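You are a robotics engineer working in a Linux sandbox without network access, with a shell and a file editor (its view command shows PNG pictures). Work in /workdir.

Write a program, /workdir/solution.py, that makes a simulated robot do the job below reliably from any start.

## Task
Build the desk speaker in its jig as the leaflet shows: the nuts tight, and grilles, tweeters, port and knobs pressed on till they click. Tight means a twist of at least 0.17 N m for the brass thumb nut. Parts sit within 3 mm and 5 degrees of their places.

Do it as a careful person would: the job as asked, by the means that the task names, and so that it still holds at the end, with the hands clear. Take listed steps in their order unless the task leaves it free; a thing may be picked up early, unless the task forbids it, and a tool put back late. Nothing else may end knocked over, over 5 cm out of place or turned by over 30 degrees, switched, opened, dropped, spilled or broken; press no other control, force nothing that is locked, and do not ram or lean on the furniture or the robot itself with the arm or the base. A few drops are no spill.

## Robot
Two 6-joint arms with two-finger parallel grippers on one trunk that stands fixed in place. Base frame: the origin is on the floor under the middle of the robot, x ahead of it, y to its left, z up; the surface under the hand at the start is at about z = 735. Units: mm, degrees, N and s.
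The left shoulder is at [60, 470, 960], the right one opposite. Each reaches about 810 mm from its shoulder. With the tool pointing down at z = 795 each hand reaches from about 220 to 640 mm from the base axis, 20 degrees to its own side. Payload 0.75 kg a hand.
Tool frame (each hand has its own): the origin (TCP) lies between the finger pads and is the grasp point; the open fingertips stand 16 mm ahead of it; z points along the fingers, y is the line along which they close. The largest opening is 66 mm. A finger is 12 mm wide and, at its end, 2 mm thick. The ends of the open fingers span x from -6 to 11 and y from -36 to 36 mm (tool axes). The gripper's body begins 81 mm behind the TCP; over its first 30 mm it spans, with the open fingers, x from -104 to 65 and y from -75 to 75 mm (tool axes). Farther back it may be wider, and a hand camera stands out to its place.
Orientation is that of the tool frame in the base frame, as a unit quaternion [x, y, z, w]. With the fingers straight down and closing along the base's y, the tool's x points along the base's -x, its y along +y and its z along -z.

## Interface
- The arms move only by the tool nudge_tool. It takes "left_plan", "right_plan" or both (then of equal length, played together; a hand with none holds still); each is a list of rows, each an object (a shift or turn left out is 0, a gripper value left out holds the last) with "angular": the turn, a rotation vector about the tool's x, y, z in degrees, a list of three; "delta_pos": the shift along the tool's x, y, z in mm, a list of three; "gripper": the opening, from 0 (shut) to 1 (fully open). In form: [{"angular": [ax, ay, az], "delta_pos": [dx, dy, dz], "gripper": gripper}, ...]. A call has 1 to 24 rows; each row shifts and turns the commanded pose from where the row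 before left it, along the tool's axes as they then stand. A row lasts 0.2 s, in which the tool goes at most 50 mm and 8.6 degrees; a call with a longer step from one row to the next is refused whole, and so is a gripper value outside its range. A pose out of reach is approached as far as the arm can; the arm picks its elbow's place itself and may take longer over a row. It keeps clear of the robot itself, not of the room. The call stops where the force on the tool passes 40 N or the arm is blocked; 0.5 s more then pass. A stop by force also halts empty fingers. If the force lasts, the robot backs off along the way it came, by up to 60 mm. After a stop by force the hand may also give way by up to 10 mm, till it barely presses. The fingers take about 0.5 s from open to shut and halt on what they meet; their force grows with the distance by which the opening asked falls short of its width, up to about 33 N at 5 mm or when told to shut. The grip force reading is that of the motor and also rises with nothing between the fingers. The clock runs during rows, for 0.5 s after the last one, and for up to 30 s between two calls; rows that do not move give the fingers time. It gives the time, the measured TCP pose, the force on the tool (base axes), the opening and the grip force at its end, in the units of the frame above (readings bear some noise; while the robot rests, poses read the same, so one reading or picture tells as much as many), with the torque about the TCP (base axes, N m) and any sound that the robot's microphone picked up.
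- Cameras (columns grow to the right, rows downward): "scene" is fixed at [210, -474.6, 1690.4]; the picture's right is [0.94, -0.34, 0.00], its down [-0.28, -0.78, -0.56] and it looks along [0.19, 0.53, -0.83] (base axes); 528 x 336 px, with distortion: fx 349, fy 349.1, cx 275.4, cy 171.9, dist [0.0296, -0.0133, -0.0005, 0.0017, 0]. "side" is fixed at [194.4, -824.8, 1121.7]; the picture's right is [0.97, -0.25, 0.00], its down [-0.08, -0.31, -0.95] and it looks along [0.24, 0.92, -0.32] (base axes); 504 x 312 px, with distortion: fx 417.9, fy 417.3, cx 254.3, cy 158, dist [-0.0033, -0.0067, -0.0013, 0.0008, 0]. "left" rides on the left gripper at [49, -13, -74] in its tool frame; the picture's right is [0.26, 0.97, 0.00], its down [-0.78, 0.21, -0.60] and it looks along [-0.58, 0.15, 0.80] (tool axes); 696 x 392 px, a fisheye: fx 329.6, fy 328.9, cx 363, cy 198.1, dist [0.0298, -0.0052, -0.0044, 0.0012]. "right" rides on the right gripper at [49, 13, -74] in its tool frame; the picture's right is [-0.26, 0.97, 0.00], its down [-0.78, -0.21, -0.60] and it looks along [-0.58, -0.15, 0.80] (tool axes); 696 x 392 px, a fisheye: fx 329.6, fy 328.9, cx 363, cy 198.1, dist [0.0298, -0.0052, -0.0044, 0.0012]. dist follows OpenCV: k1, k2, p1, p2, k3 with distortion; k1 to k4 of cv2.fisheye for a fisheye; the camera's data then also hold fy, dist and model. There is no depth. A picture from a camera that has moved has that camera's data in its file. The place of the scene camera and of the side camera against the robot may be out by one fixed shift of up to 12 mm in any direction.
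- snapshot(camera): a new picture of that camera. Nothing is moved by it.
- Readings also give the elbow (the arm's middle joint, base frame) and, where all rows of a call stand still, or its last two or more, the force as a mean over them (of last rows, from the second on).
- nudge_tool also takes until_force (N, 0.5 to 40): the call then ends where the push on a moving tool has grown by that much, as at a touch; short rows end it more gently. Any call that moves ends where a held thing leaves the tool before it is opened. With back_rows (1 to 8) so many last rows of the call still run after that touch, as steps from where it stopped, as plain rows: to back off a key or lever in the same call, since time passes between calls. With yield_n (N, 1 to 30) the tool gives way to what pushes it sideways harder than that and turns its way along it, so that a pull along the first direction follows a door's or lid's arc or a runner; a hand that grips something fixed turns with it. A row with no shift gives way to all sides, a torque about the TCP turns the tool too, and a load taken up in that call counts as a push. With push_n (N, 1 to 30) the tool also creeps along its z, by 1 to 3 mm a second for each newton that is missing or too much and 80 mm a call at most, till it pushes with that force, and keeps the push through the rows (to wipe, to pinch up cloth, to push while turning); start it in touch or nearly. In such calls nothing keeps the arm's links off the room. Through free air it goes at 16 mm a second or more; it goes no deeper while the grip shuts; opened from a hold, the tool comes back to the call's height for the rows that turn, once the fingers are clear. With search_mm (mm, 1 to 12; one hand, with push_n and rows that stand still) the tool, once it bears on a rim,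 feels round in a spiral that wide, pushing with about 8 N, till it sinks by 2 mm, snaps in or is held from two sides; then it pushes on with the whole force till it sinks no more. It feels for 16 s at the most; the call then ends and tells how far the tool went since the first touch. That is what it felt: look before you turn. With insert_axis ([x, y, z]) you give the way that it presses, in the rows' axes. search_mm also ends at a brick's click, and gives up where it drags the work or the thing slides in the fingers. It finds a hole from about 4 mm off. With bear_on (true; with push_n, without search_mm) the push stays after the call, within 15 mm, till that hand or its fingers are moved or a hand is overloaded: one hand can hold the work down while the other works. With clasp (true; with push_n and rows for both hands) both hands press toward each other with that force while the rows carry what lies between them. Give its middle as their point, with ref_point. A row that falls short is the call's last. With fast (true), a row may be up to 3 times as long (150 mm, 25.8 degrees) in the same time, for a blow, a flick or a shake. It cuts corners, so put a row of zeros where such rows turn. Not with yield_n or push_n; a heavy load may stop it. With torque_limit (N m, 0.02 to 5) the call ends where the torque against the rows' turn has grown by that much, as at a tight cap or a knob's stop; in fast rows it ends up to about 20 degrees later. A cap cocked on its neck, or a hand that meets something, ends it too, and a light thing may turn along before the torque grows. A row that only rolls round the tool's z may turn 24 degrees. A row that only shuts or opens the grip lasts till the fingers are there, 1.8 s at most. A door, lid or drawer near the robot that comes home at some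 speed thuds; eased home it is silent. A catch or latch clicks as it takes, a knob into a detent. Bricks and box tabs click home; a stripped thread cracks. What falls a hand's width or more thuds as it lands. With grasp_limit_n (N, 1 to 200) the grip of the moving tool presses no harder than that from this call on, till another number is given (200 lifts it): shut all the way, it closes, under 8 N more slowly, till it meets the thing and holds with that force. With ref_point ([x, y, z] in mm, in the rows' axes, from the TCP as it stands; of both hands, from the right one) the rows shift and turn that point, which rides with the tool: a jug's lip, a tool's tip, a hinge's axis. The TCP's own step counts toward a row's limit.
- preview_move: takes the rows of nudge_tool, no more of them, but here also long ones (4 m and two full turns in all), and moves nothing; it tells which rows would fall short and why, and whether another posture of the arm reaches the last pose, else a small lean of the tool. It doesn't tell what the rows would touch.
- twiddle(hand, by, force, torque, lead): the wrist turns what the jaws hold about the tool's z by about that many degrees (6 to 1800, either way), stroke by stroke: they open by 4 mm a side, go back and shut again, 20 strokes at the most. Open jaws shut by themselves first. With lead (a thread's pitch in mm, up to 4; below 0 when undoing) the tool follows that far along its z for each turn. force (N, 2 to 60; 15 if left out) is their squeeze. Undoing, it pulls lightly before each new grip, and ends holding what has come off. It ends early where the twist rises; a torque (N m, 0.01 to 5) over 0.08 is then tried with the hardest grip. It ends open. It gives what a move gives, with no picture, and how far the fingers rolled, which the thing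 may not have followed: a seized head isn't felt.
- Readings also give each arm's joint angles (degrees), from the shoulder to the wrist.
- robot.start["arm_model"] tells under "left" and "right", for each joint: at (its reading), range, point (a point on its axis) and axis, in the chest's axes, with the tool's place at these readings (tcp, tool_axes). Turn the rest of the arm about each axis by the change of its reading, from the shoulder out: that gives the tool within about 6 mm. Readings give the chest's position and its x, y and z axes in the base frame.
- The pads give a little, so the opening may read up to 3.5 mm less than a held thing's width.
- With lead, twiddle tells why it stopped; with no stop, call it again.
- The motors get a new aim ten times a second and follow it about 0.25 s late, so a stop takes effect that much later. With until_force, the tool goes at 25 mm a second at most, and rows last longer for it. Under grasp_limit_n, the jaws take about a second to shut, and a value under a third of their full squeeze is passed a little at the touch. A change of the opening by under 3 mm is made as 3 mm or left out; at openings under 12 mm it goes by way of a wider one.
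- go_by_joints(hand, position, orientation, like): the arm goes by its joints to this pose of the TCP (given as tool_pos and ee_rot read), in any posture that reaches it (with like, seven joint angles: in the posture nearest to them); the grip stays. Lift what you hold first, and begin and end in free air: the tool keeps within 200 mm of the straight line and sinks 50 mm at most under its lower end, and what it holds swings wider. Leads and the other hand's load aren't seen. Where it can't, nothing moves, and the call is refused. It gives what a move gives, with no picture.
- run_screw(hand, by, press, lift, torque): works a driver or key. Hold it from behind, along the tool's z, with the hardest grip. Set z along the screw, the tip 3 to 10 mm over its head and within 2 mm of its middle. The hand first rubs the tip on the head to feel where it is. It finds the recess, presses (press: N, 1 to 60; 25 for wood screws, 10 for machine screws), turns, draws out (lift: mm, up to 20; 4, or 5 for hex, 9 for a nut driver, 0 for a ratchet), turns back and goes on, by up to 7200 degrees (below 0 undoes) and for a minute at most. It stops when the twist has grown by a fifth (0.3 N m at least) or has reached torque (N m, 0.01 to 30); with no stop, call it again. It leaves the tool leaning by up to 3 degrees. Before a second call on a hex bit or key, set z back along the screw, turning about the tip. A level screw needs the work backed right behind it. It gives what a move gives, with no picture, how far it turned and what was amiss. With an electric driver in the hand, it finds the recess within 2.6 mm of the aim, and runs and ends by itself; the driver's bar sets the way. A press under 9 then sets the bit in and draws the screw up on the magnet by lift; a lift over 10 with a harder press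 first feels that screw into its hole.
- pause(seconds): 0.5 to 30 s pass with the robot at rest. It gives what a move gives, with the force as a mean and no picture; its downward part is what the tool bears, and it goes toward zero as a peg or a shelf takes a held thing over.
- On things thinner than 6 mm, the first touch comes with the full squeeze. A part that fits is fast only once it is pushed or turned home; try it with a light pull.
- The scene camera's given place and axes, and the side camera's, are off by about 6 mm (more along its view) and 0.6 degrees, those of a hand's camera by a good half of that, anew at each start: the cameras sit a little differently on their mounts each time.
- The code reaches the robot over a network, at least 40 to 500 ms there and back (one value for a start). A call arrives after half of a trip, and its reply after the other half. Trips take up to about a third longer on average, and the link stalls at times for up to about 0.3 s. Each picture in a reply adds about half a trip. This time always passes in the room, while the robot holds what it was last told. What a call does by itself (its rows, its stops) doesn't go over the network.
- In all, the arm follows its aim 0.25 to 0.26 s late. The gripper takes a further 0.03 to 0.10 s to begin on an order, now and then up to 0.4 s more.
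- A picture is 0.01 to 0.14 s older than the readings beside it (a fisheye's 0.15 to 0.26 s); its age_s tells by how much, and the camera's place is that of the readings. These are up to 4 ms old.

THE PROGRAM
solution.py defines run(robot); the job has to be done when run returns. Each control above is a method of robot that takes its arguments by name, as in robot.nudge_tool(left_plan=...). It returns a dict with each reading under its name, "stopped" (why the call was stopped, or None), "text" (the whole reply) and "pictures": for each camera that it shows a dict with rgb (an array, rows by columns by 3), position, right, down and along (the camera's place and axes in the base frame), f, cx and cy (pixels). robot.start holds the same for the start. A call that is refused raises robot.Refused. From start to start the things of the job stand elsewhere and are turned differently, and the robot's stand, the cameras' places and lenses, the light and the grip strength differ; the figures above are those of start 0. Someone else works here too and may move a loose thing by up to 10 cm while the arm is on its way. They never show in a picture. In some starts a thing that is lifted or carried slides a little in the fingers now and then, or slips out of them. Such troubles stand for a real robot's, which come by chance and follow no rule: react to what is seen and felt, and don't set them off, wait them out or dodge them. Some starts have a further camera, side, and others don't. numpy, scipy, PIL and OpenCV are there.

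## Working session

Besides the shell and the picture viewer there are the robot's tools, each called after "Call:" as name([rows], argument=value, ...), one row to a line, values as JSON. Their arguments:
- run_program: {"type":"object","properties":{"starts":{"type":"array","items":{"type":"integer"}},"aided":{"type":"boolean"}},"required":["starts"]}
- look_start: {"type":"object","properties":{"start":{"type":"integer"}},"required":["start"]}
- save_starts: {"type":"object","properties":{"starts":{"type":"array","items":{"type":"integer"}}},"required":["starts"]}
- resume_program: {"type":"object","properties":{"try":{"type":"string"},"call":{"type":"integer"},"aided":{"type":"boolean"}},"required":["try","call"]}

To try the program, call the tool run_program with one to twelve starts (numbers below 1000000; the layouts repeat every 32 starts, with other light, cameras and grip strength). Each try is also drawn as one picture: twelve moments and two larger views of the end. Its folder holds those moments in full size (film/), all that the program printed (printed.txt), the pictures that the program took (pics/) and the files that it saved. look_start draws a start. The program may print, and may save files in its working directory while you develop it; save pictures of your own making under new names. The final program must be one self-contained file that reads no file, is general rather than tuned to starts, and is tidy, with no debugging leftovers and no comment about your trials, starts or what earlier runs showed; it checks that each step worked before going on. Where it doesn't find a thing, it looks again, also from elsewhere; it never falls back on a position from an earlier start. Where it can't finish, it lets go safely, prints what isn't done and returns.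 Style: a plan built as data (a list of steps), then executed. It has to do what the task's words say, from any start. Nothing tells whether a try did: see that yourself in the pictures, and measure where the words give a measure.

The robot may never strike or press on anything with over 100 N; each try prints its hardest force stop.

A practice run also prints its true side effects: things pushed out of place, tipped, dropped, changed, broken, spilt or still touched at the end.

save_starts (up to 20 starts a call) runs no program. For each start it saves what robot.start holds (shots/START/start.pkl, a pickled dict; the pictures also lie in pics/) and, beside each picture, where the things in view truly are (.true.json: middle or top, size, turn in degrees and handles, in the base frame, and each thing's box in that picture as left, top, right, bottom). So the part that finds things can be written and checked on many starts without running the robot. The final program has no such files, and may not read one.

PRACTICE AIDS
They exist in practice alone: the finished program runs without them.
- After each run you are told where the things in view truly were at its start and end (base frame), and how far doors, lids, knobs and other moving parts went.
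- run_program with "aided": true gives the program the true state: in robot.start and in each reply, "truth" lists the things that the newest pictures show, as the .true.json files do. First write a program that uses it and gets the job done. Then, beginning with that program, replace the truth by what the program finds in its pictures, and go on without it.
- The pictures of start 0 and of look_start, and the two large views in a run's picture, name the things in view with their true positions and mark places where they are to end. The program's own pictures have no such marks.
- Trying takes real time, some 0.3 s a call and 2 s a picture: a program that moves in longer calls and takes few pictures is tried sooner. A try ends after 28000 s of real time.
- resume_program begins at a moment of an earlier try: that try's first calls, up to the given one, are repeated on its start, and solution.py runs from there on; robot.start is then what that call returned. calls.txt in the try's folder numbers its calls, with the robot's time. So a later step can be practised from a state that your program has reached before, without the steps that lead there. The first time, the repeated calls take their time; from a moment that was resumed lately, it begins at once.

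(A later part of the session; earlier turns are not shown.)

```bash
cd /workdir/src; cat j_move.py k_hand.py
```

```text
# ---------------------------------------------------------------------------------------------
# Getting about, and looking
# ---------------------------------------------------------------------------------------------

LOOK_BACK = 58.0
# How a part may sit otherwise in the grip, as it was taken and after a slide: twists in tool axes if crisp, else in its own.
GRIP_LEEWAYS = {True: ([1.2, 0.5, 1.2, 0.8, 1.0, 0.8], [4.0, 0.8, 5.0, 2.0, 9.0, 2.0]),
                False: ([3.0, 0.5, 0.6, 0.4, 1.0, 0.4], [4.0, 0.6, 2.5, 0.4, 9.0, 0.4])}
SLIDES = [(0, 0, 0, 0, 0, 0), (0, 0, 4, 0, 0, 0), (4, 0, 0, 0, 0, 0), (-4, 0, 0, 0, 0, 0), (0, 0, 0, 0, 7, 0), (0, 0, 0, 0, -7, 0)]
SWING_LEEWAY = [0.6, 0.4, 0.6, 0.4, 8.0, 0.4]
# How a part may sit otherwise in its seat, as twists in the base's axes.
SEAT_LEEWAYS = {DIVIDER: [1, 0.5, 6, 0.4, 3, 0.4], PAD: [3, 3, 0.7, 0.3, 0.3, 3]}


def covariance(T, leeway):
    """A leeway that is given in a pose's axes, as a covariance in the base's."""
    axes = np.kron(np.eye(2), T[:3, :3])
    return axes @ np.diag(np.square(leeway)) @ axes.T


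def station(side, x, y, z, yaw=0.0, pitch=0.0):
    """A pose of the left hand, or its mirror image for the right one."""
    return pose((x, MIRROR[side] * y, z), pointing(MIRROR[side] * yaw, pitch))


def parking(side):
    return station(side, 330, 430, 1000)


def vantage(side, point, height, turn):
    """A pose from which a hand's camera looks down on a point of the table, clear of the robot's body."""
    bearing = np.degrees(np.arctan2(*(point[:2] - SHOULDER[side][:2])[::-1])) + turn
    x, y = point[:2] - 0.4 * height * rot_z(bearing)[:2, 0]
    return pose((max(x, TRUNK_FRONT + 100), y, TABLE + height), pointing(bearing, -5))


def overlook(part, hold):
    """A pose behind the grasp from which the whole of the part shows between the open fingers, a divider's face too."""
    kind = part.kind
    along = apply(inv(hold.G), kind.shape.rigid_edges[:, :3])[:, 0]
    back = np.clip(max(along.mean() + 10, along.max() - 22), 0, 55)
    aside = -40 * MIRROR[hold.side] * (kind is DIVIDER)
    return part.T @ hold.G @ pose((back, aside, hold.grip.point[2] - kind.height - LOOK_BACK))


class Scout:
    """Moves the hands over the bench and keeps track of where things are."""

    def __init__(self, robot):
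        self.arms = Arms(robot)
        self.calibration = self.arms.calibration
        self.bench = Bench(self.calibration)
        self.hold = None

    def travel(self, side, goal, part=None, opening=None, rest=3):
        """Takes a hand, with the part that it may hold, over everything on the way to a pose."""
        arms, relief = self.arms, self.bench.relief(part)
        other = SIDES[1 - SIDES.index(side)]
        if distance(arms.tool(other), parking(other)) > 40 and distance(goal, parking(side)) > 1:
            self.travel(other, parking(other), rest=0)
        points = hand_points(side, arms.width(side) if opening is None else max(opening, arms.width(side)))
        droop = np.zeros(len(points))
        if part:
            load = apply(inv(self.hold.G), part.kind.shape.rigid_edges[:, :3])
            points, droop = np.vstack([points, load]), np.r_[droop, 4 + 0.12 * np.linalg.norm(load - PINCH, axis=1)]
        start = arms.tool(side)
        samples = [arms.path(side, start, goal)(s) for s in np.linspace(0, 1, 30)]
        wanting = [relief.depths(apply(T, points) - droop[:, None] * UP)[-1] + 14 for T in samples]
        level = max([T[2, 3] + more for T, more in zip(samples, wanting) if more > 0], default=0)
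        if level > start[2, 3] + 2:
            arms.rise(side, level - start[2, 3], 20)
        arms.anchor(side)
        start, above = arms.tool(side), lifted(goal, max(0, level - goal[2, 3]))
        path, last = arms.path(side, start, above), level < goal[2, 3] + 2
        allowed = [relief.overreach(apply(T, points)) for T in (start, above)]

        def clear_of_stands(s):
            excess = relief.overreach(apply(path(s), points)) - np.interp(s, (0, 1), allowed)
            return shifted(path(s), np.array([-max(excess, 0), 0, 0]))

        if not (arms.follow(side, clear_of_stands, TRAVEL, opening, rest * last)
                and (last or arms.go(side, goal, 20, rest=rest))):
            raise Trouble(f"the {side} arm was stopped on its way")

    def close_in(self, side, goal, opening):
        """Takes an empty hand a short way to a pose: straight where nothing is in between."""
        arms, relief = self.arms, self.bench.relief()
        path, points = arms.path(side, arms.tool(side), goal), hand_points(side, opening)
        depths = [relief.depths(apply(path(s), points))[1] for s in np.linspace(0, 1, 12)]
        if max(depths) > max(0, depths[-1]):
            arms.go(side, lifted(goal, (arms.tool(side) - goal)[2, 3]), GENTLE, opening=opening)
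        arms.go(side, goal, GENTLE, opening=opening, rest=3)

    def look_over(self, part, hold):
        """A picture from behind a grasp."""
        T = overlook(part, hold)
        depth = self.bench.relief().depths(apply(T, hand_points(hold.side, FULL_OPENING)))[2]
        self.travel(hold.side, lifted(T, max(0, depth + 4)), opening=FULL_OPENING)
        return self.arms.look(hold.side)

    def survey(self):
        """Finds the cameras' mounts, the cabinet and the kit's parts."""
        arms, bench, pictures = self.arms, self.bench, {side: [] for side in SIDES}
        for side in SIDES:
            arms.anchor(side)
        for left, right, wanted in ((290, 290, True), (480, 100, True), (290, 290, False), (100, 480, True)):
            arms.go_both({"left": station("left", 350, left, 1035, 0, -14),
                          "right": station("right", 350, right, 1035, 0, -14)}, rest=3)
            for side in SIDES * wanted:
                pictures[side].append(arms.snapshot(side))
        for side in SIDES:
            self.calibration.mount[side] = find_mount([arms.robot.start["pictures"][side], *pictures[side]], arms.given[side])
        views = [arms.look(side, picture) for side in SIDES for picture in pictures[side]]
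        if not bench.find_cabinet(views):
            raise Trouble("the cabinet is not in sight")
        for side in SIDES:
            x, y = bench.cabinet[:2, 3] * (1, MIRROR[side])
            self.travel(side, station(side, x + 30, y + 215, 985, -80))
            views.append(arms.look(side))
        bench.calibrate(views)
        bench.find_parts(views)
        trace("calibration", self.calibration.x)
        trace("lacking", [kind.name for kind in bench.lacking()])

    def look_for(self, kind, near=None):
        """Looks for a part of a kind about a place, and then all over the bench."""
        grid = [self.bench.cabinet[:3, 3] + (x, y, 0) for x in (-150, 50) for y in range(-440, 441, 220)]
        if near is not None:
            grid = [near, near] + sorted(grid, key=lambda point: np.linalg.norm(point - near))
        for count, point in enumerate(grid):
            side = min(SIDES, key=lambda side: np.linalg.norm(point - SHOULDER[side]))
            self.arms.rise(side, max(0, TABLE + 130 - self.arms.tool(side)[2, 3]), 20)
            self.travel(side, vantage(side, point, 170, 35 * MIRROR[side] * (count % 2)), opening=FULL_OPENING)
            view = self.arms.look(side)
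            part = self.bench.find_stray(view, kind, point)
            trace("look for", kind.name, point, bool(part), part and part.T[:3, 3])
            trace_fit("stray", view, self.bench.others()[-1:] * bool(part))
            if part:
                return part
        raise Trouble(f"no {kind.name} is to be seen")

    def sight(self, view, part, radius, leeway):
        """Finds a standing part near where it was. Tells whether the picture shows it there."""
        kind, others, T = part.kind, self.bench.things(part) + self.bench.fixtures, part.T
        leeway = [leeway, leeway, 2.5, 0.5, 0.5, 0.01 if kind.round else leeway]
        fit = view.search(kind.shape, T, leeway, apply(T, kind.middle), radius, others)
        score = quality(view, kind, fit, others) if fit.count else 0.0
        trace("sight", kind.name, fit.share, fit.count, score, twist_between(T, fit.T, T[:3, 3]))
        trace_fit("sight", view, [(kind.shape, fit.T)], others)
        if score < 0.38:
            return False
        ray = apply(fit.T, kind.level * UP) - view.eye
        higher = (fit.T - T)[2, 3]
        part.T = shifted(fit.T, ray / ray[2] * (0.6 * kind.crisp * np.clip(higher, -4, 4) - higher))
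        return True

    def see_held(self, view, part):
        """Finds how the part sits in the fingers."""
        hold, kind = self.hold, part.kind
        shape = pad_shape(self.arms.width(hold.side) + 0.75) if kind is PAD else kind.shape
        T, pads = view.tool @ inv(hold.G), apply(view.tool, PINCH)
        axes = np.kron(np.eye(2), view.tool[:3, :3])
        tight, loose = (covariance(view.tool if kind.crisp else T, leeway) for leeway in GRIP_LEEWAYS[kind.crisp])
        best = max(Fit(T, share=0.3), view.fit(shape, T, tight, pads, (), (8, 5, 3, 2)), key=lambda fit: fit.share)
        slid = max((view.fit(shape, twisted(T, axes @ twist, pads), loose, pads, (), (12, 8, 5, 3, 2), T) for twist in SLIDES),
                   key=lambda fit: fit.share)
        trace("held", kind.name, best.share, best.count, axes.T @ twist_between(T, best.T, pads),
              slid.share, axes.T @ twist_between(T, slid.T, pads))
        best = slid if slid.share > best.share + 0.12 else best
        trace_fit("held", view, [(shape, best.T)])
        hold.G, part.T = inv(best.T) @ view.tool, best.T

    def see_swing(self, view, part, cabinet):
        """Finds how far a part that is part way into the cabinet has swung about the fingers' pads."""
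        shape, others = part.kind.shape, [(self.bench.host, cabinet)]
        T, pads = view.tool @ inv(self.hold.G), apply(view.tool, PINCH)
        leeway = covariance(view.tool, SWING_LEEWAY)
        best = max((view.fit(shape, turned(T, rot(angle * view.tool[:3, 1]), pads), leeway, pads, others, (8, 5, 3, 2), T)
                    for angle in range(-12, 13, 3)), key=lambda fit: fit.share)
        trace("swing", best.share, best.count, twist_between(T, best.T, pads))
        trace_fit("swing", view, [(shape, best.T)], others)
        self.hold.G, part.T = inv(best.T) @ view.tool, best.T

    def see_host(self, view, *without):
        """Finds the cabinet in a picture. Gives the fit, or None."""
        shape, T, others = self.bench.host, self.bench.cabinet, self.bench.others(*without)
        fit = view.search(shape, T, [3, 3, 2.5, 0.7, 0.7, 1.0], apply(view.tool, TIP), 20, others)
        trace("host", fit.share, fit.count, twist_between(T, fit.T, apply(view.tool, TIP)))
        trace_fit("host", view, [(shape, fit.T)] + [
            pair for pair in others if np.linalg.norm(pair[1][:3, 3] - apply(view.tool, TIP)) < 90], others)
        return fit if fit.share > 0.35 and fit.count > 20 else None

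    def see_seated(self, view, part, seat):
        """Finds a part about a pose in the cabinet's axes. Gives that pose and the part's as they show, or None."""
        kind, believed = part.kind, self.bench.cabinet
        host = kind is not BAFFLE and self.see_host(view, part)
        cabinet = host.T if host else believed
        others = [(shape, cabinet @ inv(believed) @ T) for shape, T in self.bench.things(part)]
        T = cabinet @ seat
        middle = apply(T, kind.middle)
        leeway = np.array(SEAT_LEEWAYS.get(kind, [3, 3, 4, 3, 3, 0.01 if kind.round else 3]))
        fit = view.fit(kind.shape, T, leeway, middle, others, (8, 5, 3, 2))
        if kind is DIVIDER:
            wedged = [view.fit(kind.shape, twisted(T, np.array([0, 0, height, 0, tilt, 0]), middle), leeway,
                               middle + height * UP, others, (12, 8, 5, 3, 2))
                      for height in range(6, 55, 6) for tilt in (0, -5, 5)]
            best = max((fit, *wedged), key=lambda fit: fit.share * fit.count * ((fit.T - T)[2, 3] > -4))
            fit = best if best.share > fit.share + 0.08 or (fit.T - T)[2, 3] < -4 else fit
        elif fit.share < 0.6:
            wider = view.search(kind.shape, T, leeway * (2, 2, 1, 1, 1, 2), middle, 30, others)
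            fit = wider if wider.share > fit.share + 0.1 else fit
        score = quality(view, kind, fit, others) if fit.count else 0.0
        trace("seated", kind.name, fit.share, fit.count, score, twist_between(T, fit.T, middle))
        trace_fit("seated", view, [(kind.shape, fit.T)], others)
        if score < 0.2:
            return None
        part.T = believed @ inv(cabinet) @ fit.T
        return T, fit.T



# ---------------------------------------------------------------------------------------------
# Taking a part, and feeling it into its seat
# ---------------------------------------------------------------------------------------------

CAUGHT = 2.4  # a part that stays this far above where it was sent has caught on something
SCRUB_FORCE, SCRUB_DRAG = 2.6, 2.0
WALL_FORCE = 0.35
LONGEST_DESCENT = 24.0  # of the open fingers, before it is checked that nothing is in their way
PRESSED_IN = 1.8  # by this much the readings take a hand to be too low after it has pressed
LANES = (0, 1.5, 0, -1.5, -3, -1, 1, 3, 1, -2)


class Handler(Scout):
    @property
    def held(self):
        """The pose of the held part."""
        return self.arms.tool(self.hold.side) @ inv(self.hold.G)

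    @property
    def foot(self):
        """The middle of the held part's underside, in tool axes."""
        return inv(self.hold.G)[:3, 3]

    def height_over(self, T):
        return (self.held - T)[2, 3]

    def felt(self, target):
        """The target, shifted level to under the held part."""
        return shifted(target, (self.held - target)[:3, 3] * (1, 1, 0))

    def carry(self, T, speed, rest=2):
        self.arms.go(self.hold.side, T @ self.hold.G, speed, rest=rest)

    def settle(self, T):
        """Brings the held part over a pose more closely than one move does."""
        aim = T
        for _ in range(4):
            self.carry(aim, CREEP)
            miss = (T - self.held)[:3, 3] * (1, 1, 0)
            trace("settle", twist_between(T, self.held, T[:3, 3]))
            if np.linalg.norm(miss) < 0.6:
                return
            aim = shifted(aim, 0.4 * miss)

    def grasp(self, part, hold, goal):
        """Brings the open fingers down to a pose and shuts them on the part. Tells whether they hold it."""
        arms, kind, side, width = self.arms, part.kind, hold.side, hold.grip.width
        clear = (arms.tool(side) - goal)[2, 3]
        for height in np.linspace(clear, 0, int(clear / LONGEST_DESCENT) + 2)[1:]:
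            arms.go(side, lifted(goal, height), 2 * CREEP, rest=2)
            miss = (inv(lifted(goal, height)) @ arms.tool(side))[:3, 3]
            trace("down", miss)
            if miss[2] < (-6 if height else -4):
                arms.rise(side, clear - height + 7)
                return False
        arms.play(Motion(arms, side).grip(0), grasp_limit_n=kind.squeeze)
        trace("shut", arms.width(side), arms.reply[side + "_grip_force"], (inv(goal) @ arms.tool(side))[:3, 3])
        if not 0.6 * width < arms.width(side) < width + 3:
            self.open_and_rise(side, max(width, arms.width(side)) + RELEASE_SLACK, clear + 7)
            return False
        self.hold, hold.G = hold, hold.G @ pose(miss * (1, 0, 1))
        arms.load[side], arms.gripped[side] = (kind.weight, apply(inv(hold.G), kind.middle)), arms.width(side)
        return True

    def pick(self, part, leg):
        arms, hold, kind, side = self.arms, leg.hold, part.kind, leg.hold.side
        part.T = part.T @ leg.first_turn
        found = self.sight(self.look_over(part, hold), part, 30, 6.0)
        if found:
            self.close_in(side, lifted(part.T @ hold.G, kind.height - hold.grip.point[2] + 8), hold.grip.width + PICK_SLACK)
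            found = not kind.round or self.sight(arms.look(side), part, 10, 2.0)
        if not (found and self.grasp(part, hold, part.T @ hold.G)):
            self.bench.awkward.append(part.T @ hold.G)
            raise Lost("the fingers did not get hold of it" if found else "it is not where it was")
        hold.G, hold.planned = leg.last_turn @ hold.G, leg.last_turn @ hold.planned
        arms.rise(side, 25)

    def open_and_rise(self, side, opening, height):
        """Eases off whatever the hand bears, opens it and lifts it clear."""
        arms = self.arms
        arms.unload(side)
        here = arms.tool(side)
        motion = Motion(arms, side).to(here).rest(1).grip(opening)
        arms.play(motion.through(sum(paced(arms.path(side, here, lifted(here, height)), GENTLE), [])))

    def let_go(self, part):
        hold, part.T, self.hold = self.hold, self.held, None
        top = max(part.T[2, 3] + part.kind.height, self.bench.relief(part).top_under(part.T[:3, 3]))
        self.open_and_rise(hold.side, hold.grip.width + RELEASE_SLACK,
                           top + 10 - apply(self.arms.tool(hold.side), TIP)[2])

    def feed(self, target, floor, free=()):
        """Lowers the held part by steps to a height over a pose, with long ones through the free heights.

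        Tells whether it got there without catching."""
        while True:
            height = self.height_over(target)
            stride = min(14, height - free[0]) if free and free[0] + 4.5 < height < free[1] else 4.5
            height = max(floor, height - stride)
            self.carry(lifted(target, height), max(CREEP, stride / 2))
            trace("feed", height, twist_between(target, self.held, target[:3, 3]))
            if self.height_over(target) > height + CAUGHT:
                return False
            if height == floor:
                return True

    def scrub(self, target, radius, lanes=LANES):
        """Rubs the held part about on what it has caught on. Tells whether it sank.

        The arm is stiff only toward its shoulder, so the strokes go that way while their lane drifts aside."""
        side, caught = self.hold.side, self.height_over(target)
        self.arms.play(Motion(self.arms, side).to(lifted(target, caught) @ self.hold.G, -SCRUB_FORCE * UP, self.foot).rest(2))
        trace("lean", twist_between(target, self.held, target[:3, 3]))
        if self.height_over(target) < caught - 2:
            return True
        out = unit((target[:3, 3] - SHOULDER[side]) * (1, 1, 0))
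        aside = np.cross(UP, out)
        lane, bias = (self.held - target)[:3, 3] @ aside, 0.0
        for count, goal in enumerate(lanes):
            motion = Motion(self.arms, side)
            turn = upright(0, 0, 0, np.degrees(1.2 / radius) * np.sin(2.4 * count) if radius else 0)
            for row in range(9):
                way = (-1) ** (count + row // 3)
                swing = way * (2 * (row % 3) - 1) / 3 * (1.6 + 0.12 * count)
                T = shifted(target, swing * out + (bias + lane + (goal - lane) * (row + 1) / 9) * aside + caught * UP)
                motion.to(T @ turn @ self.hold.G, way * SCRUB_DRAG * out - SCRUB_FORCE * UP, self.foot)
            self.arms.play(motion)
            offset = (self.held - target)[:3, 3]
            trace("scrub", goal, offset @ aside, offset @ out, offset[2], twist_between(target, self.held, target[:3, 3])[3:])
            if offset[2] < caught - 2:
                return True
            lane, bias = goal, np.clip(bias + 0.6 * (goal - offset @ aside), -4, 4)
        return False

    def work_down(self, kind, target, floor, enough, free=()):
        """Feeds the held part down, scrubbing where it catches above the height that is enough.

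        Gives the pose that it then is over, or None where it doesn't go on."""
        for _ in range(6):
            if self.feed(target, floor, free) or self.height_over(target) <= enough:
                return target
            if not self.scrub(target, 0 if kind.round else kind.radius, () if kind is DIVIDER else LANES):
                break
            target = self.felt(target)
        return None

    def line_up(self, part, step):
        """Brings the held part to just over its first touch. Gives the pose that it is to be let go at, as seen."""
        seen = None
        for _ in range(4):
            view = self.arms.look(self.hold.side)
            self.see_held(view, part)
            fit = self.see_host(view)
            if fit and (seen is None or fit.count > seen.count / 2):
                seen = fit
            if seen is None:
                raise Trouble("the cabinet does not show")
            ready = lifted(seen.T @ step.release @ step.slant.pose(), step.entry + 6)
            miss = twist_between(self.held, ready, ready[:3, 3])
            trace("line up", miss)
            if np.linalg.norm(miss[:2]) < 3 and -8 < miss[2] < 2.5 and np.linalg.norm(miss[3:]) < 2.0:
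                break
            self.carry(ready, GENTLE, rest=3)
        return seen.T @ step.release

    def dip(self, part, step, target):
        """Puts the part's lowest corner in, brings that up to the walls, and rights the part about it.

        Gives the seat's pose as felt, or None where the corner doesn't go in."""
        slant, depth = step.slant, step.entry - step.slant.depth
        if slant is SQUARE:
            return target
        if self.work_down(part.kind, target @ slant.pose(), depth, depth + CAUGHT) is None:
            return None
        off_wall = unit(target[:3, :3] @ slant.shift)
        aside = np.cross(UP, off_wall)
        target = shifted(target, apply(self.held - target @ slant.pose(), slant.corner) @ aside * aside)
        trace("corner in", twist_between(target @ slant.pose(), self.held, apply(target, slant.corner) + depth * UP))
        poses = [lifted(target @ slant.pose(*shares), depth) @ self.hold.G for shares in slant.righting]
        self.arms.play(Motion(self.arms, self.hold.side).through(poses, -WALL_FORCE * off_wall, self.foot).rest(2))
        trace("dipped", twist_between(target, self.held, target[:3, 3] + depth * UP))
        return self.felt(target)

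    def insert(self, part, step):
        """Works the held part down into its seat, with a new look for each try. Gives the seat's pose."""
        for _ in range(3):
            aimed = self.line_up(part, step)
            target = self.dip(part, step, aimed)
            if target is not None:
                target = self.work_down(part.kind, target, -2.0, min(6.5, 0.55 * step.entry), (8, step.entry - 7))
            if target is not None:
                return target
            self.back_out(aimed, step)
        raise Trouble("it does not go in")

    def back_out(self, target, step):
        self.arms.rise(self.hold.side, step.entry + 12 - self.height_over(target), 2 * CREEP, rest=3)

    def square(self, part):
        """Levels a divider in the grip, and feels how far it stands out, by pressing its edge on the cabinet's end wall."""
        hold, side = self.hold, self.hold.side
        hold.G = turned(hold.G, hold.planned[:3, :3] @ hold.G[:3, :3].T, apply(hold.G, PINCH))
        wall = self.bench.cabinet @ pose((0, MIRROR[side] * END_WALL, RIM))
        self.travel(side, lifted(wall, 18) @ hold.G, part)
        self.feed(wall, -16.0, (6, 30))
        self.arms.press(side, (9,), PINCH, 8 * wall[:3, 0])
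        trace("squared", twist_between(wall, self.held, wall[:3, 3]))
        if abs(self.height_over(wall)) < 18:
            hold.G = lifted(hold.G, self.height_over(wall) + PRESSED_IN)
        self.arms.rise(side, 20)
```

```bash
cd /workdir/src; cat l_work.py m_run.py; cat ../tmp/devtail.py; cat ../tmp/build.py
```

```text
# ---------------------------------------------------------------------------------------------
# Fixing the parts
# ---------------------------------------------------------------------------------------------

GRIP_PRESSES, TIP_PRESSES = (11, 17), (14, 22, 28, 33)
RUNNING_PINCH = 2.2  # by this much the opening falls short of a nut while it runs freely
THREAD_LEAD = 0.85
BEARING_TWIST, LEAST_TWIST, TIGHT_TWIST = 0.1, 0.23, 0.31
SLOT_AIMS = (0, 2, -2, 4, -4)
FAR_END_LOW = pose(R=rot_y(1))  # pushed near its other end, a divider can't jam that way round
PAD_TOP, PAD_SLACKS = 23.5, (1.6, 1.7, 1.9, 2.2, 2.5, 2.8, 3.1)
MOST_TRIES = 9


def sits(kind, seat, T, slack, most_turn=5.0):
    """Whether a part at T counts as in its seat, as far as one picture can tell."""
    twist = twist_between(seat, T, apply(seat, kind.middle))
    aside, turn, tilt = (np.linalg.norm(twist[axes]) for axes in ([0, 1], [3, 4, 5], [3, 4]))
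    return aside < slack and abs(twist[2]) < 3.7 and turn < most_turn and np.radians(tilt) * kind.radius < 5


class Builder(Handler):
    def set_down(self, part, step):
        self.see_held(self.arms.look(self.hold.side), part)
        target = self.bench.cabinet @ step.seat
        self.feed(target, -3.5, (4, 40))
        self.let_go(part)
        part.T = upright(*part.T[:2, 3], target[2, 3], yaw_of(part.T))

    def find_seated(self, part, step, hold):
        """Looks at a part that has been let go. Gives its seat's pose and its own as they show."""
        part.T, hold.G = self.bench.cabinet @ step.seat, hold.planned
        seen = self.see_seated(self.look_over(part, hold), part, step.seat)
        if seen is None:
            raise Lost("it is not in its seat")
        return seen

    def check(self, part, step, hold):
        if not sits(part.kind, *self.find_seated(part, step, hold), step.slack):
            raise Trouble("it sits askew")

    def leave(self, part, step):
        """Lets the part go, and makes sure that it sits in its seat."""
        hold = self.hold
        self.let_go(part)
        self.check(part, step, hold)

    def lay_in(self, part, step):
        self.insert(part, step)
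        self.leave(part, step)

    def bed_down(self, part, step):
        """Lays a pad in. Nothing guides it, so it is shifted by its top till it lies true."""
        hold, lean, allowance = self.hold, step.release[:3, :3], np.zeros(3)
        self.settle(self.insert(part, step))
        self.let_go(part)
        for count, slack in enumerate(PAD_SLACKS):
            seat, T = self.find_seated(part, step, hold)
            if sits(PAD, seat, T, slack, 3.5):
                return
            allowance -= (count > 0) * np.clip((T - seat)[:3, 3], -3, 3) * (0.5, 0.5, 0)
            hold.G = lifted(hold.planned, PAD_TOP - hold.grip.point[2])
            goal = turned(T @ hold.G, lean, apply(T @ hold.G, TIP))
            self.close_in(hold.side, lifted(goal, 14), hold.grip.width + RELEASE_SLACK - 0.5)
            if self.grasp(part, hold, goal):
                self.arms.rise(hold.side, 4.5, CREEP)
                self.settle(shifted(seat, allowance) @ pose((0, 0, 4.5), lean))
                self.let_go(part)
        self.check(part, step, hold)

    def enter_slots(self, part, step, aimed):
        """Gets a divider's ends into their slots, the near one first. Gives how many are in, and the seat's pose."""
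        target = self.dip(part, step, aimed)
        if target is None:
            return 0, aimed
        if not self.feed(target, step.entry - 17):
            return 1, target
        self.see_swing(self.arms.look(self.hold.side), part, target @ inv(step.seat))
        far_end = apply(inv(target) @ self.held, -step.slant.corner)
        trace("far end", far_end)
        return 1 + (far_end[2] < step.entry - 9), target

    def slide_in(self, part, step):
        """Slides a divider down its slots. After a catch it is levelled anew, and aimed otherwise."""
        hold, catches = self.hold, [0, 0]
        for _ in range(MOST_TRIES):
            aimed = self.line_up(part, step)
            near, far = (SLOT_AIMS[count % len(SLOT_AIMS)] for count in catches)
            aim = turned(pose((0, near, 0)), rot_z(np.degrees(far / part.kind.size[0])), step.slant.corner)
            ends, target = self.enter_slots(part, step, aimed @ aim)
            if ends == 2:
                self.work_down(part.kind, target @ FAR_END_LOW, -2.0, 8, (8, step.entry - 22))
                trace("slide from", self.height_over(target))
                return self.leave(part, step)
            catches[ends] += 1
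            trace("catches", catches)
            self.back_out(aimed, step)
            self.square(part)
            self.travel(hold.side, step.approach(self.bench.cabinet) @ hold.G, part)
        raise Trouble("it does not go in")

    def click_in(self, part, step):
        """Pushes the part home in the grip, or else with the fingertips on its rim."""
        arms, side = self.arms, self.hold.side
        snaps = arms.snaps
        self.insert(part, step)
        R = arms.tool(side)[:3, :3]
        corner = TIP + np.array([TIP_HALF_WIDTH * np.clip(-R[2, 0] / 0.1, -1, 1), 0, 0])
        top = pose(apply(self.held, part.kind.level * UP) - R @ corner, R)
        snapped = arms.snaps > snaps or arms.press(side, GRIP_PRESSES, self.foot)
        self.let_go(part)
        if snapped:
            return
        trace("unsnapped", arms.play(Motion(arms, side).rest(2)), self.see_seated(arms.look(side), part, step.seat))
        for _ in range(2):
            arms.go(side, lifted(top, 5), GENTLE, opening=part.kind.rim, rest=1)
            arms.go(side, lifted(top, -2.5), CREEP, rest=1)
            trace("on top", twist_between(top, arms.tool(side), apply(top, corner)), arms.width(side))
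            snapped = arms.press(side, TIP_PRESSES, corner)
            arms.rise(side, 15)
            arms.anchor(side)
            if snapped:
                return
        raise Trouble("it does not click")

    def swing(self, motion, T, start, end, force=NO_FORCE):
        """Adds the rows that turn the hand clockwise about a nut at T, from one angle to another."""
        def path(s):
            return T @ upright(0, 0, 0, -start - s * (end - start)) @ self.hold.G
        speed = 22 - 0.2 * abs(self.hold.pitch)
        return motion.through(sum(paced(path, TRAVEL, speed), []), force, self.foot)

    def start_thread(self, part, step):
        """Turns the nut on its stud till it stands a light pull. Gives its seat's pose."""
        arms, side, stroke = self.arms, self.hold.side, self.hold.stroke
        for _ in range(3):
            target = self.line_up(part, step)
            self.feed(target, 0)
            self.scrub(target, 0, LANES[:1])
            height = self.height_over(target)
            arms.play(self.swing(Motion(arms, side, True), lifted(target, height), 0, stroke, -SCRUB_FORCE * UP).rest(2))
            trace("first stroke", stroke, twist_between(target, self.held, target[:3, 3]), arms.twist(side))
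            before = self.held
            self.carry(lifted(before, 7), CREEP)
            trace("pulled", self.height_over(before))
            if self.height_over(before) < 3.5:
                self.carry(before, CREEP)
                return self.felt(target)
            self.back_out(target, step)
            arms.play(self.swing(Motion(arms, side, True), lifted(target, step.entry + 14), stroke, 0).rest(3))
        raise Trouble("its thread does not catch")

    def regrip(self, T, angle):
        """Opens the fingers and turns them back round the nut, by way of the free air after a stop."""
        arms, side, opening = self.arms, self.hold.side, self.hold.grip.width + PICK_SLACK
        if not arms.anchored[side]:
            arms.play(Motion(arms, side).grip(opening))
            arms.rise(side, 20)
            arms.anchor(side)
            self.carry(lifted(T, 20), TRAVEL)
            self.carry(T, 2 * CREEP, rest=3)
        else:
            arms.play(self.swing(Motion(arms, side, True).grip(opening), T, angle, 0).rest(2))

    def tighten(self, T, idle):
        """Turns the nut on by small steps in the hardest grip, as long as it may be bearing.

        idle: the twist that the wrist reads on a free nut. Gives the angle, and the most twist beyond that."""
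        arms, side, stroke = self.arms, self.hold.side, self.hold.stroke
        arms.play(Motion(arms, side).grip(0))
        angle, twist, most = 0.0, 0.0, 0.0
        while arms.anchored[side] and most < TIGHT_TWIST and angle < (stroke if most > BEARING_TWIST else min(50, stroke)):
            angle += 4 if twist > BEARING_TWIST else 10
            if arms.play(Motion(arms, side).to(T @ upright(0, 0, 0, -angle) @ self.hold.G).rest(1)):
                twist = arms.twist(side) - idle
            most = max(most, twist)
            trace("tighten", angle, arms.twist(side) - idle, twist_between(T, self.held, T[:3, 3]), arms.width(side))
        return angle, most

    def screw_on(self, part, step):
        """Runs the nut down stroke by stroke in a light grip. Near the end each stroke begins by tightening.

        Where the fingers slip before the full twist, the least one will do once three strokes have reached it."""
        arms, hold, side, stroke = self.arms, self.hold, self.hold.side, self.hold.stroke
        seat, angle, idle, twists = self.start_thread(part, step), stroke, [], []
        height, hold.G = self.height_over(seat), hold.planned
        arms.unload(side)
        for count in range(5000 // stroke):
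            self.regrip(lifted(seat, height), angle)
            if count % (450 // stroke) == 0:
                seen = self.see_seated(arms.look(side), part, lifted(step.seat, height))
                height = np.clip(height + (0.7 * (seen[1] - seen[0])[2, 3] if seen else 0), 0, step.entry)
            T, angle, twist = lifted(seat, height), 0, 0
            if len(idle) > 2 and (height < 2 or count * stroke > 2600):
                angle, twist = self.tighten(T, np.median(idle))
            twists.append(twist)
            if twist >= TIGHT_TWIST or np.sum(np.array(twists) >= LEAST_TWIST) >= 3:
                return self.let_go(part)
            if angle < stroke and arms.anchored[side]:
                motion = Motion(arms, side, True).grip(hold.grip.width - RUNNING_PINCH)
                if arms.play(self.swing(motion, T, angle, stroke).rest(2)):
                    idle.append(arms.twist(side))
                angle = stroke
                trace("stroke", height, arms.twist(side), twist_between(seat, self.held, seat[:3, 3]), arms.width(side))
            height = max(0, height - THREAD_LEAD * stroke / 360)
        self.let_go(part)
        raise Trouble("it does not get tight")

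    def choose(self, step, parts):
        """The part that suits a step best, and its first carry."""
        seat = self.bench.cabinet @ step.seat
        part, leg = min(((part, Planner(self.bench, part).first_leg(step)) for part in parts),
                        key=lambda pair: pair[1].cost + distance(pair[0].T, seat) / 300)
        if leg.hold is None:
            raise Trouble(f"the {step.kind.name} is out of reach")
        trace("LEG", step.kind.name, leg.cost, leg.step.finish, leg.hold.side, leg.hold.pitch, leg.hold.stroke, part.T[:3, 3],
              yaw_and_tilt(part.T @ leg.first_turn @ leg.hold.G)[0], (self.bench.cabinet @ leg.step.seat)[:3, 3],
              yaw_and_tilt(self.bench.cabinet @ leg.step.release @ leg.last_turn @ leg.hold.G)[0])
        return part, leg

    def put_back(self, part, T):
        """Takes the held part back to where it was picked up."""
        self.travel(self.hold.side, lifted(T, 25) @ self.hold.G, part)
        self.see_held(self.arms.look(self.hold.side), part)
        self.work_down(part.kind, T, -3.5, 6)
        self.let_go(part)
        part.T = T

    def put_down(self):
        """Lowers what a hand may still hold till it rests, and lets it go there."""
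        if self.hold:
            self.feed(shifted(self.held, -self.height_over(upright(0, 0, TABLE)) * UP), -3.5)
            hold, self.hold = self.hold, None
            self.open_and_rise(hold.side, hold.grip.width + RELEASE_SLACK, 40)

    def attempt(self, part, leg):
        """One carry. A part that doesn't go in is put back."""
        self.pick(part, leg)
        source = part.T @ inv(leg.last_turn)
        try:
            self.travel(leg.hold.side, leg.step.approach(self.bench.cabinet) @ leg.hold.G, part)
            getattr(self, leg.step.finish)(part, leg.step)
        except Lost:
            raise
        except Trouble:
            if self.hold:
                self.bench.awkward.append(self.bench.cabinet @ leg.step.release @ leg.hold.planned)
                self.put_back(part, source)
            raise

    def recover(self, part):
        """Finds a part again that is no longer where it was thought to be."""
        near = (self.held if self.hold else part.T)[:3, 3]
        if self.hold and self.arms.gripped[self.hold.side]:
            with suppress(Lost):
                self.put_down()
        self.hold = None
        self.bench.parts.remove(part)
        return self.look_for(part.kind, near)

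    def fit(self, step):
        """Does one step of the plan, trying again with the same part where something goes wrong."""
        parts, self.bench.awkward = self.bench.loose(step.kind) or [self.look_for(step.kind)], []
        for _ in range(MOST_TRIES):
            part, leg = self.choose(step, parts)
            parts = [part]
            try:
                self.attempt(part, leg)
                if leg.step is step:
                    return self.bench.mark_fitted(part, step.seat)
            except Trouble as trouble:
                trace("LOST" if isinstance(trouble, Lost) else "TROUBLE", step.kind.name, trouble)
                if isinstance(trouble, Lost) or self.hold:
                    parts = [self.recover(part)]
        raise Trouble(f"the {step.kind.name} could not be fitted")

    def withdraw(self):
        """Takes both hands clear."""
        with suppress(Trouble):
            self.put_down()
        for side in SIDES:
            with suppress(Trouble):
                self.travel(side, parking(side), rest=0)


# ---------------------------------------------------------------------------------------------
# The plan, in the leaflet's order
# ---------------------------------------------------------------------------------------------

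# The fingers have room beside the battery only while they lean away from the near wall.
LEANING = Slant((18.5, 0, 0), (0, 15, 0), (-0.7, 0, 0))
# A pad is let fall the last bit, from a hand that leans away from the divider.
PAD_RELEASES = {s: Slant((0, 0, 0), (-4 * s, 0, 0), (0, 0, 12)) for s in SIGNS}
TO_THE_WALL = [(1, 0.5), (1, 0), (1, -0.2), (0.85, -0.2), (0.7, -0.3)]
BATTERY_CORNER = Slant((18.5, 33, 0), (-4, 0, 0), (-2, -3, 0), 5,
                       TO_THE_WALL + [(0.55, -0.4), (0.4, -0.5), (0.2, -0.5), (0, -0.5)])
# A divider's far end swings to and fro as it comes down, to find its slot.
DIVIDER_CORNER = Slant((-60.4, 0, 0), (0, -8, 0), (2.5, 0, 0), 11,
                       TO_THE_WALL + [(0.6 - 0.6 * row / 16, -0.6, 2 * np.sin(row * np.pi / 4)) for row in range(17)])

PLAN = [
    Step(BATTERY, (-26, 0, FLOOR), 7.5, "lay_in", release=LEANING, slant=BATTERY_CORNER, hover=(0, 0, 28)),
    Step(AMPLIFIER, (31, 0, FLOOR), 9.0, "lay_in", hover=(-3, 0, 28)),
    Step(DIVIDER, (0, -42, FLOOR), 61.0, "slide_in", slant=DIVIDER_CORNER, stop=(0, 42, FLOOR)),
    Step(DIVIDER, (0, 42, FLOOR), 61.0, "slide_in", slant=DIVIDER_CORNER),
    *[Step(PAD, (0, s * 84.5, FLOOR), 49.0, "bed_down", release=PAD_RELEASES[s]) for s in (-1, 1)],
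    Step(BAFFLE, (0, 0, RIM), 20.0, "lay_in", hover=(36, 0, 28), slack=8),
    *[Step(NUT, (x, y, FACE), 8.3, "screw_on", hover=(0, 0, 22)) for x, y in STUDS],
    *[Step(DRIVER, (-18, y, FACE - 21), 21.0, "lay_in") for y in (78, -78)],
    *[Step(GRILLE, (-18, y, FACE), 9.0, "click_in") for y in (78, -78)],
    Step(PORT, (-26, 0, FACE - 35.4), 35.4, "click_in"),
    *[Step(TWEETER, (38, y, FACE - 10.5), 10.5, "click_in") for y in (78, -78)],
    *[Step(KNOB, (39, y, FACE + 1), 10.0, "click_in") for y in (16, -16)],
]


def run(robot):
    builder, left = Builder(robot), list(PLAN)
    try:
        builder.survey()
        while left:
            builder.fit(left[0])
            left.pop(0)
    except Trouble as trouble:
        print(f"Stopped: {trouble}. Not fitted: {', '.join(step.kind.name for step in left)}.")
    builder.withdraw()


# ---- development only ----
import pickle as _pickle, traceback as _traceback, time as _time
np.set_printoptions(suppress=True, precision=2, linewidth=250)
_LOG, _STATE = [], {"calls": 0, "time": 0.0, "file": None}


def _short(x):
    if isinstance(x, (float, np.floating)): return "%.2f" % x
    if isinstance(x, np.ndarray): return "[" + " ".join("%.1f" % v if abs(v) >= 10 else "%.2f" % v for v in x.ravel()) + "]"
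    if isinstance(x, tuple): return "(" + " ".join(map(_short, x)) + ")"
    return str(x)


def trace(*a):
    if _STATE["file"] is None: _STATE["file"] = open("trace.txt", "w")
    print("%d %.0fs" % (_STATE["calls"], _STATE["time"]), *map(_short, a), file=_STATE["file"], flush=True)


def trace_fit(tag, view, things, others=()):
    im = (255 * (np.clip(view.image, 0, 255) / 255.) ** .8 * np.where(view.free, 1, .8)[..., None]).astype(np.uint8)[..., ::-1]
    z = cv2.warpAffine(im, np.array([[2, 0, 0], [0, 2, 0]], float), (1392, 784), flags=cv2.INTER_CUBIC)
    for sh, T in things:
        rows, st = sh.seen(view, T, [o for o in others if o[1] is not T], most=5000)
        if not len(rows): continue
        px, n = view.normals(apply(T, rows[:, :3]), rows[:, 3:6] @ T[:3, :3].T); off, m = view.edge_offsets(px, n, st, 2)
        for p, o, k in zip(px, off, m):
            cv2.circle(z, tuple(np.rint(p * 32).astype(int)), 18, (0, 255, 0) if abs(o) < 1 and k > .02 else (255, 0, 255), -1, cv2.LINE_AA, 4)
    cv2.imwrite("o%04d_%s.jpg" % (_STATE["calls"], tag), z, [cv2.IMWRITE_JPEG_QUALITY, 85])
    _LOG.append(dict(fit=tag, call=_STATE["calls"], side=view.side, q=view.q, cam=view.T, tool=view.tool, poses=[T for _, T in things]))


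class _Proxy:
    def __init__(self, robot):
        self._robot, self.start, self.Refused = robot, robot.start, robot.Refused
        _LOG.append(dict(start=self._slim(robot.start)))

    @staticmethod
    def _slim(r):
        r = dict(r)
        if r.get("pictures"): r["pictures"] = {c: {k: v for k, v in p.items() if k != "rgb"} for c, p in r["pictures"].items()}
        return r

    def __getattr__(self, name):
        def call(**kw):
            _STATE["calls"] += 1
            if _STATE["time"] > _STATE.get("limit", 4000): raise RuntimeError("time limit")
            try: r = getattr(self._robot, name)(**kw)
            except self.Refused as e:
                trace("REFUSED", name, str(e)[:200]); _LOG.append(dict(name=name, kw=kw, refused=str(e))); raise
            _STATE["time"] = r.get("time", _STATE["time"])
            _LOG.append(dict(name=name, kw=kw, reply=self._slim(r)))
            odd = [l for l in r["text"].split("\n") if l and not (l.startswith(("left_", "right_", "chest", "time", "stops so far")) or "joints allow" in l)]
            if name != "snapshot" and (odd or r.get("stopped")): trace("SAID", name, r.get("stopped"), " | ".join(odd)[:420])
            return r
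        return call


def _variant_short():
    _STATE["limit"] = 900


def _variant_shallow():
    DIVIDER.grips = DIVIDER.grips[1:]


def _run(robot):
    builder = Builder(robot)
    builder.survey()
    for step in PLAN:
        try:
            builder.fit(step)
        except Trouble as trouble:
            print(trouble); trace("FAILED", step.kind.name, trouble)
            with suppress(Trouble): builder.put_down()
    builder.withdraw()


def run(robot):
    global PLAN
    key = tuple(round(v) for v in robot.start["left_tool_pos"])
    near = [k for k in _STEPS if np.abs(np.subtract(k, key)).max() < 3] or [k for k in _STEPS if k == (0, 0, 0)]
    if near:
        PLAN = [PLAN[i] for i in _STEPS[near[0]][0]]
        for name in _STEPS[near[0]][1]: globals()['_variant_' + name]()
    began = _time.time()
    try: _run(_Proxy(robot))
    except Exception: print(_traceback.format_exc()[-900:])
    finally:
        print("robot %.0f s, real %.0f s, %d calls" % (_STATE["time"], _time.time() - began, _STATE["calls"]))
        _pickle.dump(_LOG, open("log.pkl", "wb"))
"""build.py [final] [start:steps ...]"""
import sys,glob,pickle,re,ast
src=''.join(open(f).read() for f in sorted(glob.glob('/workdir/src/[a-z]_*.py')))
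if sys.argv[1:2]==['final']:
    lines=src.split('\n'); drop=set()
    for n in ast.walk(ast.parse(src)):
        if isinstance(n,ast.Expr) and isinstance(n.value,ast.Call) and getattr(n.value.func,'id','').startswith('trace'): drop|=set(range(n.lineno-1,n.end_lineno))
    src='\n'.join(l for i,l in enumerate(lines) if i not in drop)
else:
    steps={}
    for a in sys.argv[1:]:
        s,l,*v=a.split(':'); st=pickle.load(open(f'/workdir/shots/{s}/start.pkl','rb')) if s!='x' else {'left_tool_pos':(0,0,0)}
        steps[tuple(round(v) for v in st['left_tool_pos'])]=([int(i) for i in l.split(',') if i] if l!='all' else list(range(20)),v)
    src+=open('/workdir/tmp/devtail.py').read()+f'\n\n_STEPS = {steps}\n'
compile(src,'solution.py','exec'); open('/workdir/solution.py','w').write(src)
```

```bash
cd /workdir/tmp; cat hdb.py t28.py t29.py t30.py; cat ed.py; cat dev.py | head -60
```

```text
"""database of fits with prior and truth"""
from dev import *
import os,re
KINDS={k.name:k for k in (BATTERY,AMPLIFIER,DIVIDER,PAD,BAFFLE,NUT,DRIVER,GRILLE,TWEETER,PORT,KNOB)}
NAMES.update(port='port',knob='knob')
def nums(s): return np.array([float(x) for x in re.findall(r'-?\d+\.?\d*',s)])
def db(run):
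    L=pickle.load(open(f'/workdir/runs/{run}/log.pkl','rb'))
    files=sorted((f for f in glob.glob(f'/workdir/runs/{run}/pics/*.png') if not os.path.basename(f).startswith('000')),key=lambda f:int(os.path.basename(f).split('_')[0]))
    tr={}; legs=[]
    for l in open(f'/workdir/runs/{run}/trace.txt'):
        w=l.split()
        if len(w)<3 or not w[0].isdigit(): continue
        if w[2] in('sight','held','seated'): tr[(int(w[0]),w[2])]=(w[3],nums(' '.join(w[4:])))
        if w[2]=='LEG': legs.append((int(w[0]),w[3],w[5],w[6],int(w[7])))
    k=-1; out=[]; width={}; truth=[]; lastleg=None
    for l in L:
        if l.get('name')=='snapshot' and 'reply' in l: k+=1
        if 'reply' in l:
            width.update({h:l['reply'][h+'_width'] for h in SIDES if h+'_width' in l['reply']}); truth=l['reply'].get('truth',truth)
        if 'fit' in l:
            f=dict(l,run=run,file=files[k],width=width[l['side']],truth=truth)
            if (l['call'],l['fit']) in tr:
                f['name'],n=tr[(l['call'],l['fit'])]; f['n']=n; kind=KINDS[f['name']]; T=l['poses'][0]
                f['leg']=[g for g in legs if g[0]<l['call']][-1]
                c=apply(T,kind.middle); cands=[t for t in truth if NAMES[kind.name] in t['name'] and np.linalg.norm(np.array(t['centre'])-c)<40]
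                f['true']=min(cands,key=lambda t:np.linalg.norm(np.array(t['centre'])-c)) if cands else None
                if l['fit']=='held':
                    f['slid']=n[8]>n[0]+.12; tw=np.kron(np.eye(2),l['tool'][:3,:3])@(n[9:15] if f['slid'] else n[2:8]); pads=apply(l['tool'],PINCH)
                    f['prior']=turned(shifted(T,-tw[:3]),rot(tw[3:]).T,pads); f['first']=f['leg']!=lastleg; lastleg=f['leg']
            out.append(f)
    return out
def view_of(f):
    v=View(loadpic(f['file']),f['cam']); v.tool=f['tool']; v.side=f['side']; v.q=f['q']
    for c in finger_pieces(f['width']): v.hide(apply(f['tool'],c))
    v.gains=white_balance(v); return v
def crop(f,T,z,half,size=330,things=None,label=''):
    v=view_of(f); c=v.project(apply(T,(0,0,z))); r=max(12,half*329/np.linalg.norm(apply(T,(0,0,z))-v.eye)); s=size/2/r
    if things: im=overlay(v,things,s,(c[0]-r,c[1]-r,c[0]+r+1,c[1]+r+1))[:size,:size]
    else:
        im=(255*(loadpic(f['file'])['rgb']/255.)**.75).astype(np.uint8)[...,::-1]
        im=cv2.warpAffine(im,np.array([[s,0,-(c[0]-r)*s],[0,s,-(c[1]-r)*s]]),(size,size),flags=cv2.INTER_CUBIC)
    im=np.ascontiguousarray(im); cv2.putText(im,'%s %d %s %s'%(f['run'][4:].replace('start',''),f['call'],f['fit'],label),(3,12),0,.42,(0,255,255),1); return im
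def runs(n): return sorted((os.path.basename(d) for d in glob.glob(f'/workdir/runs/{n}_start*') if os.path.isdir(d)),key=lambda r:int(r.split('start')[1]))
def alldb(n):
    p=f'/workdir/tmp/db{n}.pkl'
    if not os.path.exists(p): pickle.dump([f for r in runs(n) for f in db(r)],open(p,'wb'))
    return pickle.load(open(p,'rb'))
from hdb import *
D=alldb('016')
for name in KINDS:
    F=[f for f in D if f['fit']=='held' and f.get('name')==name and f['first']]
    print(name,len(F),'truth',sum(f['true'] is not None for f in F))
    for f in F:
        t=f['true']['tilt'] if f['true'] else None; tp=tilt_of(f['prior']); te=tilt_of(f['poses'][0])
        if f['slid'] or (t is not None and abs(t-tp)>2.5): print('   ',f['run'][9:],f['call'],f['leg'][3:],'true',t,'prior %.1f est %.1f'%(tp,te),f['n'][[0,8]],f['n'][9:15] if f['slid'] else '')
from hdb import *
D=alldb('016'); name=sys.argv[1]; kind=KINDS[name]
F=[f for f in D if f['fit']=='held' and f.get('name')==name and f['first'] and (f['run'][9:] not in('14','15','22','28') or len(sys.argv)>3)]
F=F[::max(1,len(F)//12)][:12]
ims=[crop(f,f['prior'],kind.level*.7,kind.radius*1.7,330,[(kind.shape,f['prior'])],'%s%d'%(f['leg'][3][0],f['leg'][4])) for f in F]
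tile(ims,4)
from hdb import *
D=alldb('016')
sizes={t['name']:t['size'] for f in D[:3000] for t in f['truth']}; print(sizes)
def gauge(f):
    """true minus believed, from the host fit of the same picture"""
    h=[g for g in D if g['fit']=='host' and g['run']==f['run'] and g['call']==f['call']]
    b=[t for t in f['truth'] if 'baffle' in t['name'] and t['centre'][2]==809 and t['tilt']==0]
    if h and b: return np.array(b[0]['centre'])-apply(h[0]['poses'][0],(0,0,RIM+4.5))
for name in ('nut','driver','grille','tweeter'):
    kind=KINDS[name]; rows=[]
    for f in D:
        if f['fit']=='held' and f.get('name')==name and f['first'] and f['true'] and gauge(f) is not None:
            true=np.array(f['true']['centre'])-gauge(f); mid=f['true']['size'][2]/2*UP
            R=f['tool'][:3,:3]; Rl=rot_z(yaw_and_tilt(f['tool'])[0])
            rows.append(np.r_[Rl.T@(true-apply(f['prior'],mid)),Rl.T@(true-apply(f['poses'][0],mid)),f['slid'],f['leg'][4],int(f['run'][9:]),f['call']])
    rows=np.array(rows); print(name,len(rows),'true-prior mean',rows[:,:3].mean(0),'sd',rows[:,:3].std(0),'| true-est (not slid) mean',rows[rows[:,6]==0,3:6].mean(0),'sd',rows[rows[:,6]==0,3:6].std(0))
    for r in rows:
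        if np.abs(r[:3]-np.median(rows[:,:3],0)).max()>2.5: print('    ',r.round(1))
def sub(f,a,b):
    f='/workdir/src/'+f+'.py'; s=open(f).read(); assert s.count(a)==1,(f,a,s.count(a)); open(f,'w').write(s.replace(a,b))
def block(f,a,b,new):
    f='/workdir/src/'+f+'.py'; s=open(f).read(); assert s.count(a)==1,(f,a,s.count(a)); i=s.index(a); j=s.index(b,i+1) if b else len(s); open(f,'w').write(s[:i]+new+s[j:])
import sys,glob,pickle,json,time
for f in sorted(glob.glob('/workdir/src/[a-z]_*.py')): exec(compile(open(f).read(),f,'exec'))
np.set_printoptions(suppress=True,precision=2,linewidth=200)
def loadpic(f):
    p=json.load(open(f.replace('.png','.json')))
    p={k:(np.array(v) if isinstance(v,list) else v) for k,v in p.items()}
    p['rgb']=cv2.imread(f)[...,::-1].copy(); return p
def campose(p): return pose(p['position'],Rotation.from_matrix(np.array([p['right'],p['down'],p['along']]).T).as_matrix())
def overlay(view,things,s=2,box=None,others=(),gamma=.8,rgb=None):
    im=view.image if rgb is None else rgb
    im=(255*(np.clip(im,0,255)/255.)**gamma*np.where(view.free,1,.8)[...,None]).astype(np.uint8)[...,::-1]
    x0,y0,x1,y1=box or (0,0,*view.size)
    z=cv2.warpAffine(im,np.array([[s,0,-x0*s],[0,s,-y0*s]],float),(int((x1-x0)*s),int((y1-y0)*s)),flags=cv2.INTER_CUBIC)
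    for i,(sh,T) in enumerate(things):
        rows,st=sh.seen(view,T,[t for j,t in enumerate(things) if j!=i]+list(others),most=5000)
        if not len(rows): continue
        px,n=view.normals(apply(T,rows[:,:3]),rows[:,3:6]@T[:3,:3].T); off,m=view.edge_offsets(px,n,st,2)
        for p,o,k in zip(px,off,m): cv2.circle(z,tuple(np.rint((p-[x0,y0])*s*16).astype(int)),14,(0,255,0) if abs(o)<1 and k>.02 else (255,0,255),-1,cv2.LINE_AA,4)
    return z
def tile(ims,cols,out='/workdir/tmp/a.png'):
    ims=list(ims)
    while len(ims)%cols: ims.append(np.zeros_like(ims[0]))
    cv2.imwrite(out,np.vstack([np.hstack(ims[i:i+cols]) for i in range(0,len(ims),cols)]))
def trace(*a): print(*[np.round(x,2) if isinstance(x,(float,np.ndarray)) else x for x in a])
NAMES={'amplifier':'control amplifier','battery':'battery pack','divider':'ply divider','pad':'damping pad','baffle':'front baffle','nut':'brass thumb nut','driver':'full range driver','grille':'driver grille','tweeter':'small tweeter'}
def trace_fit(*a): pass
```

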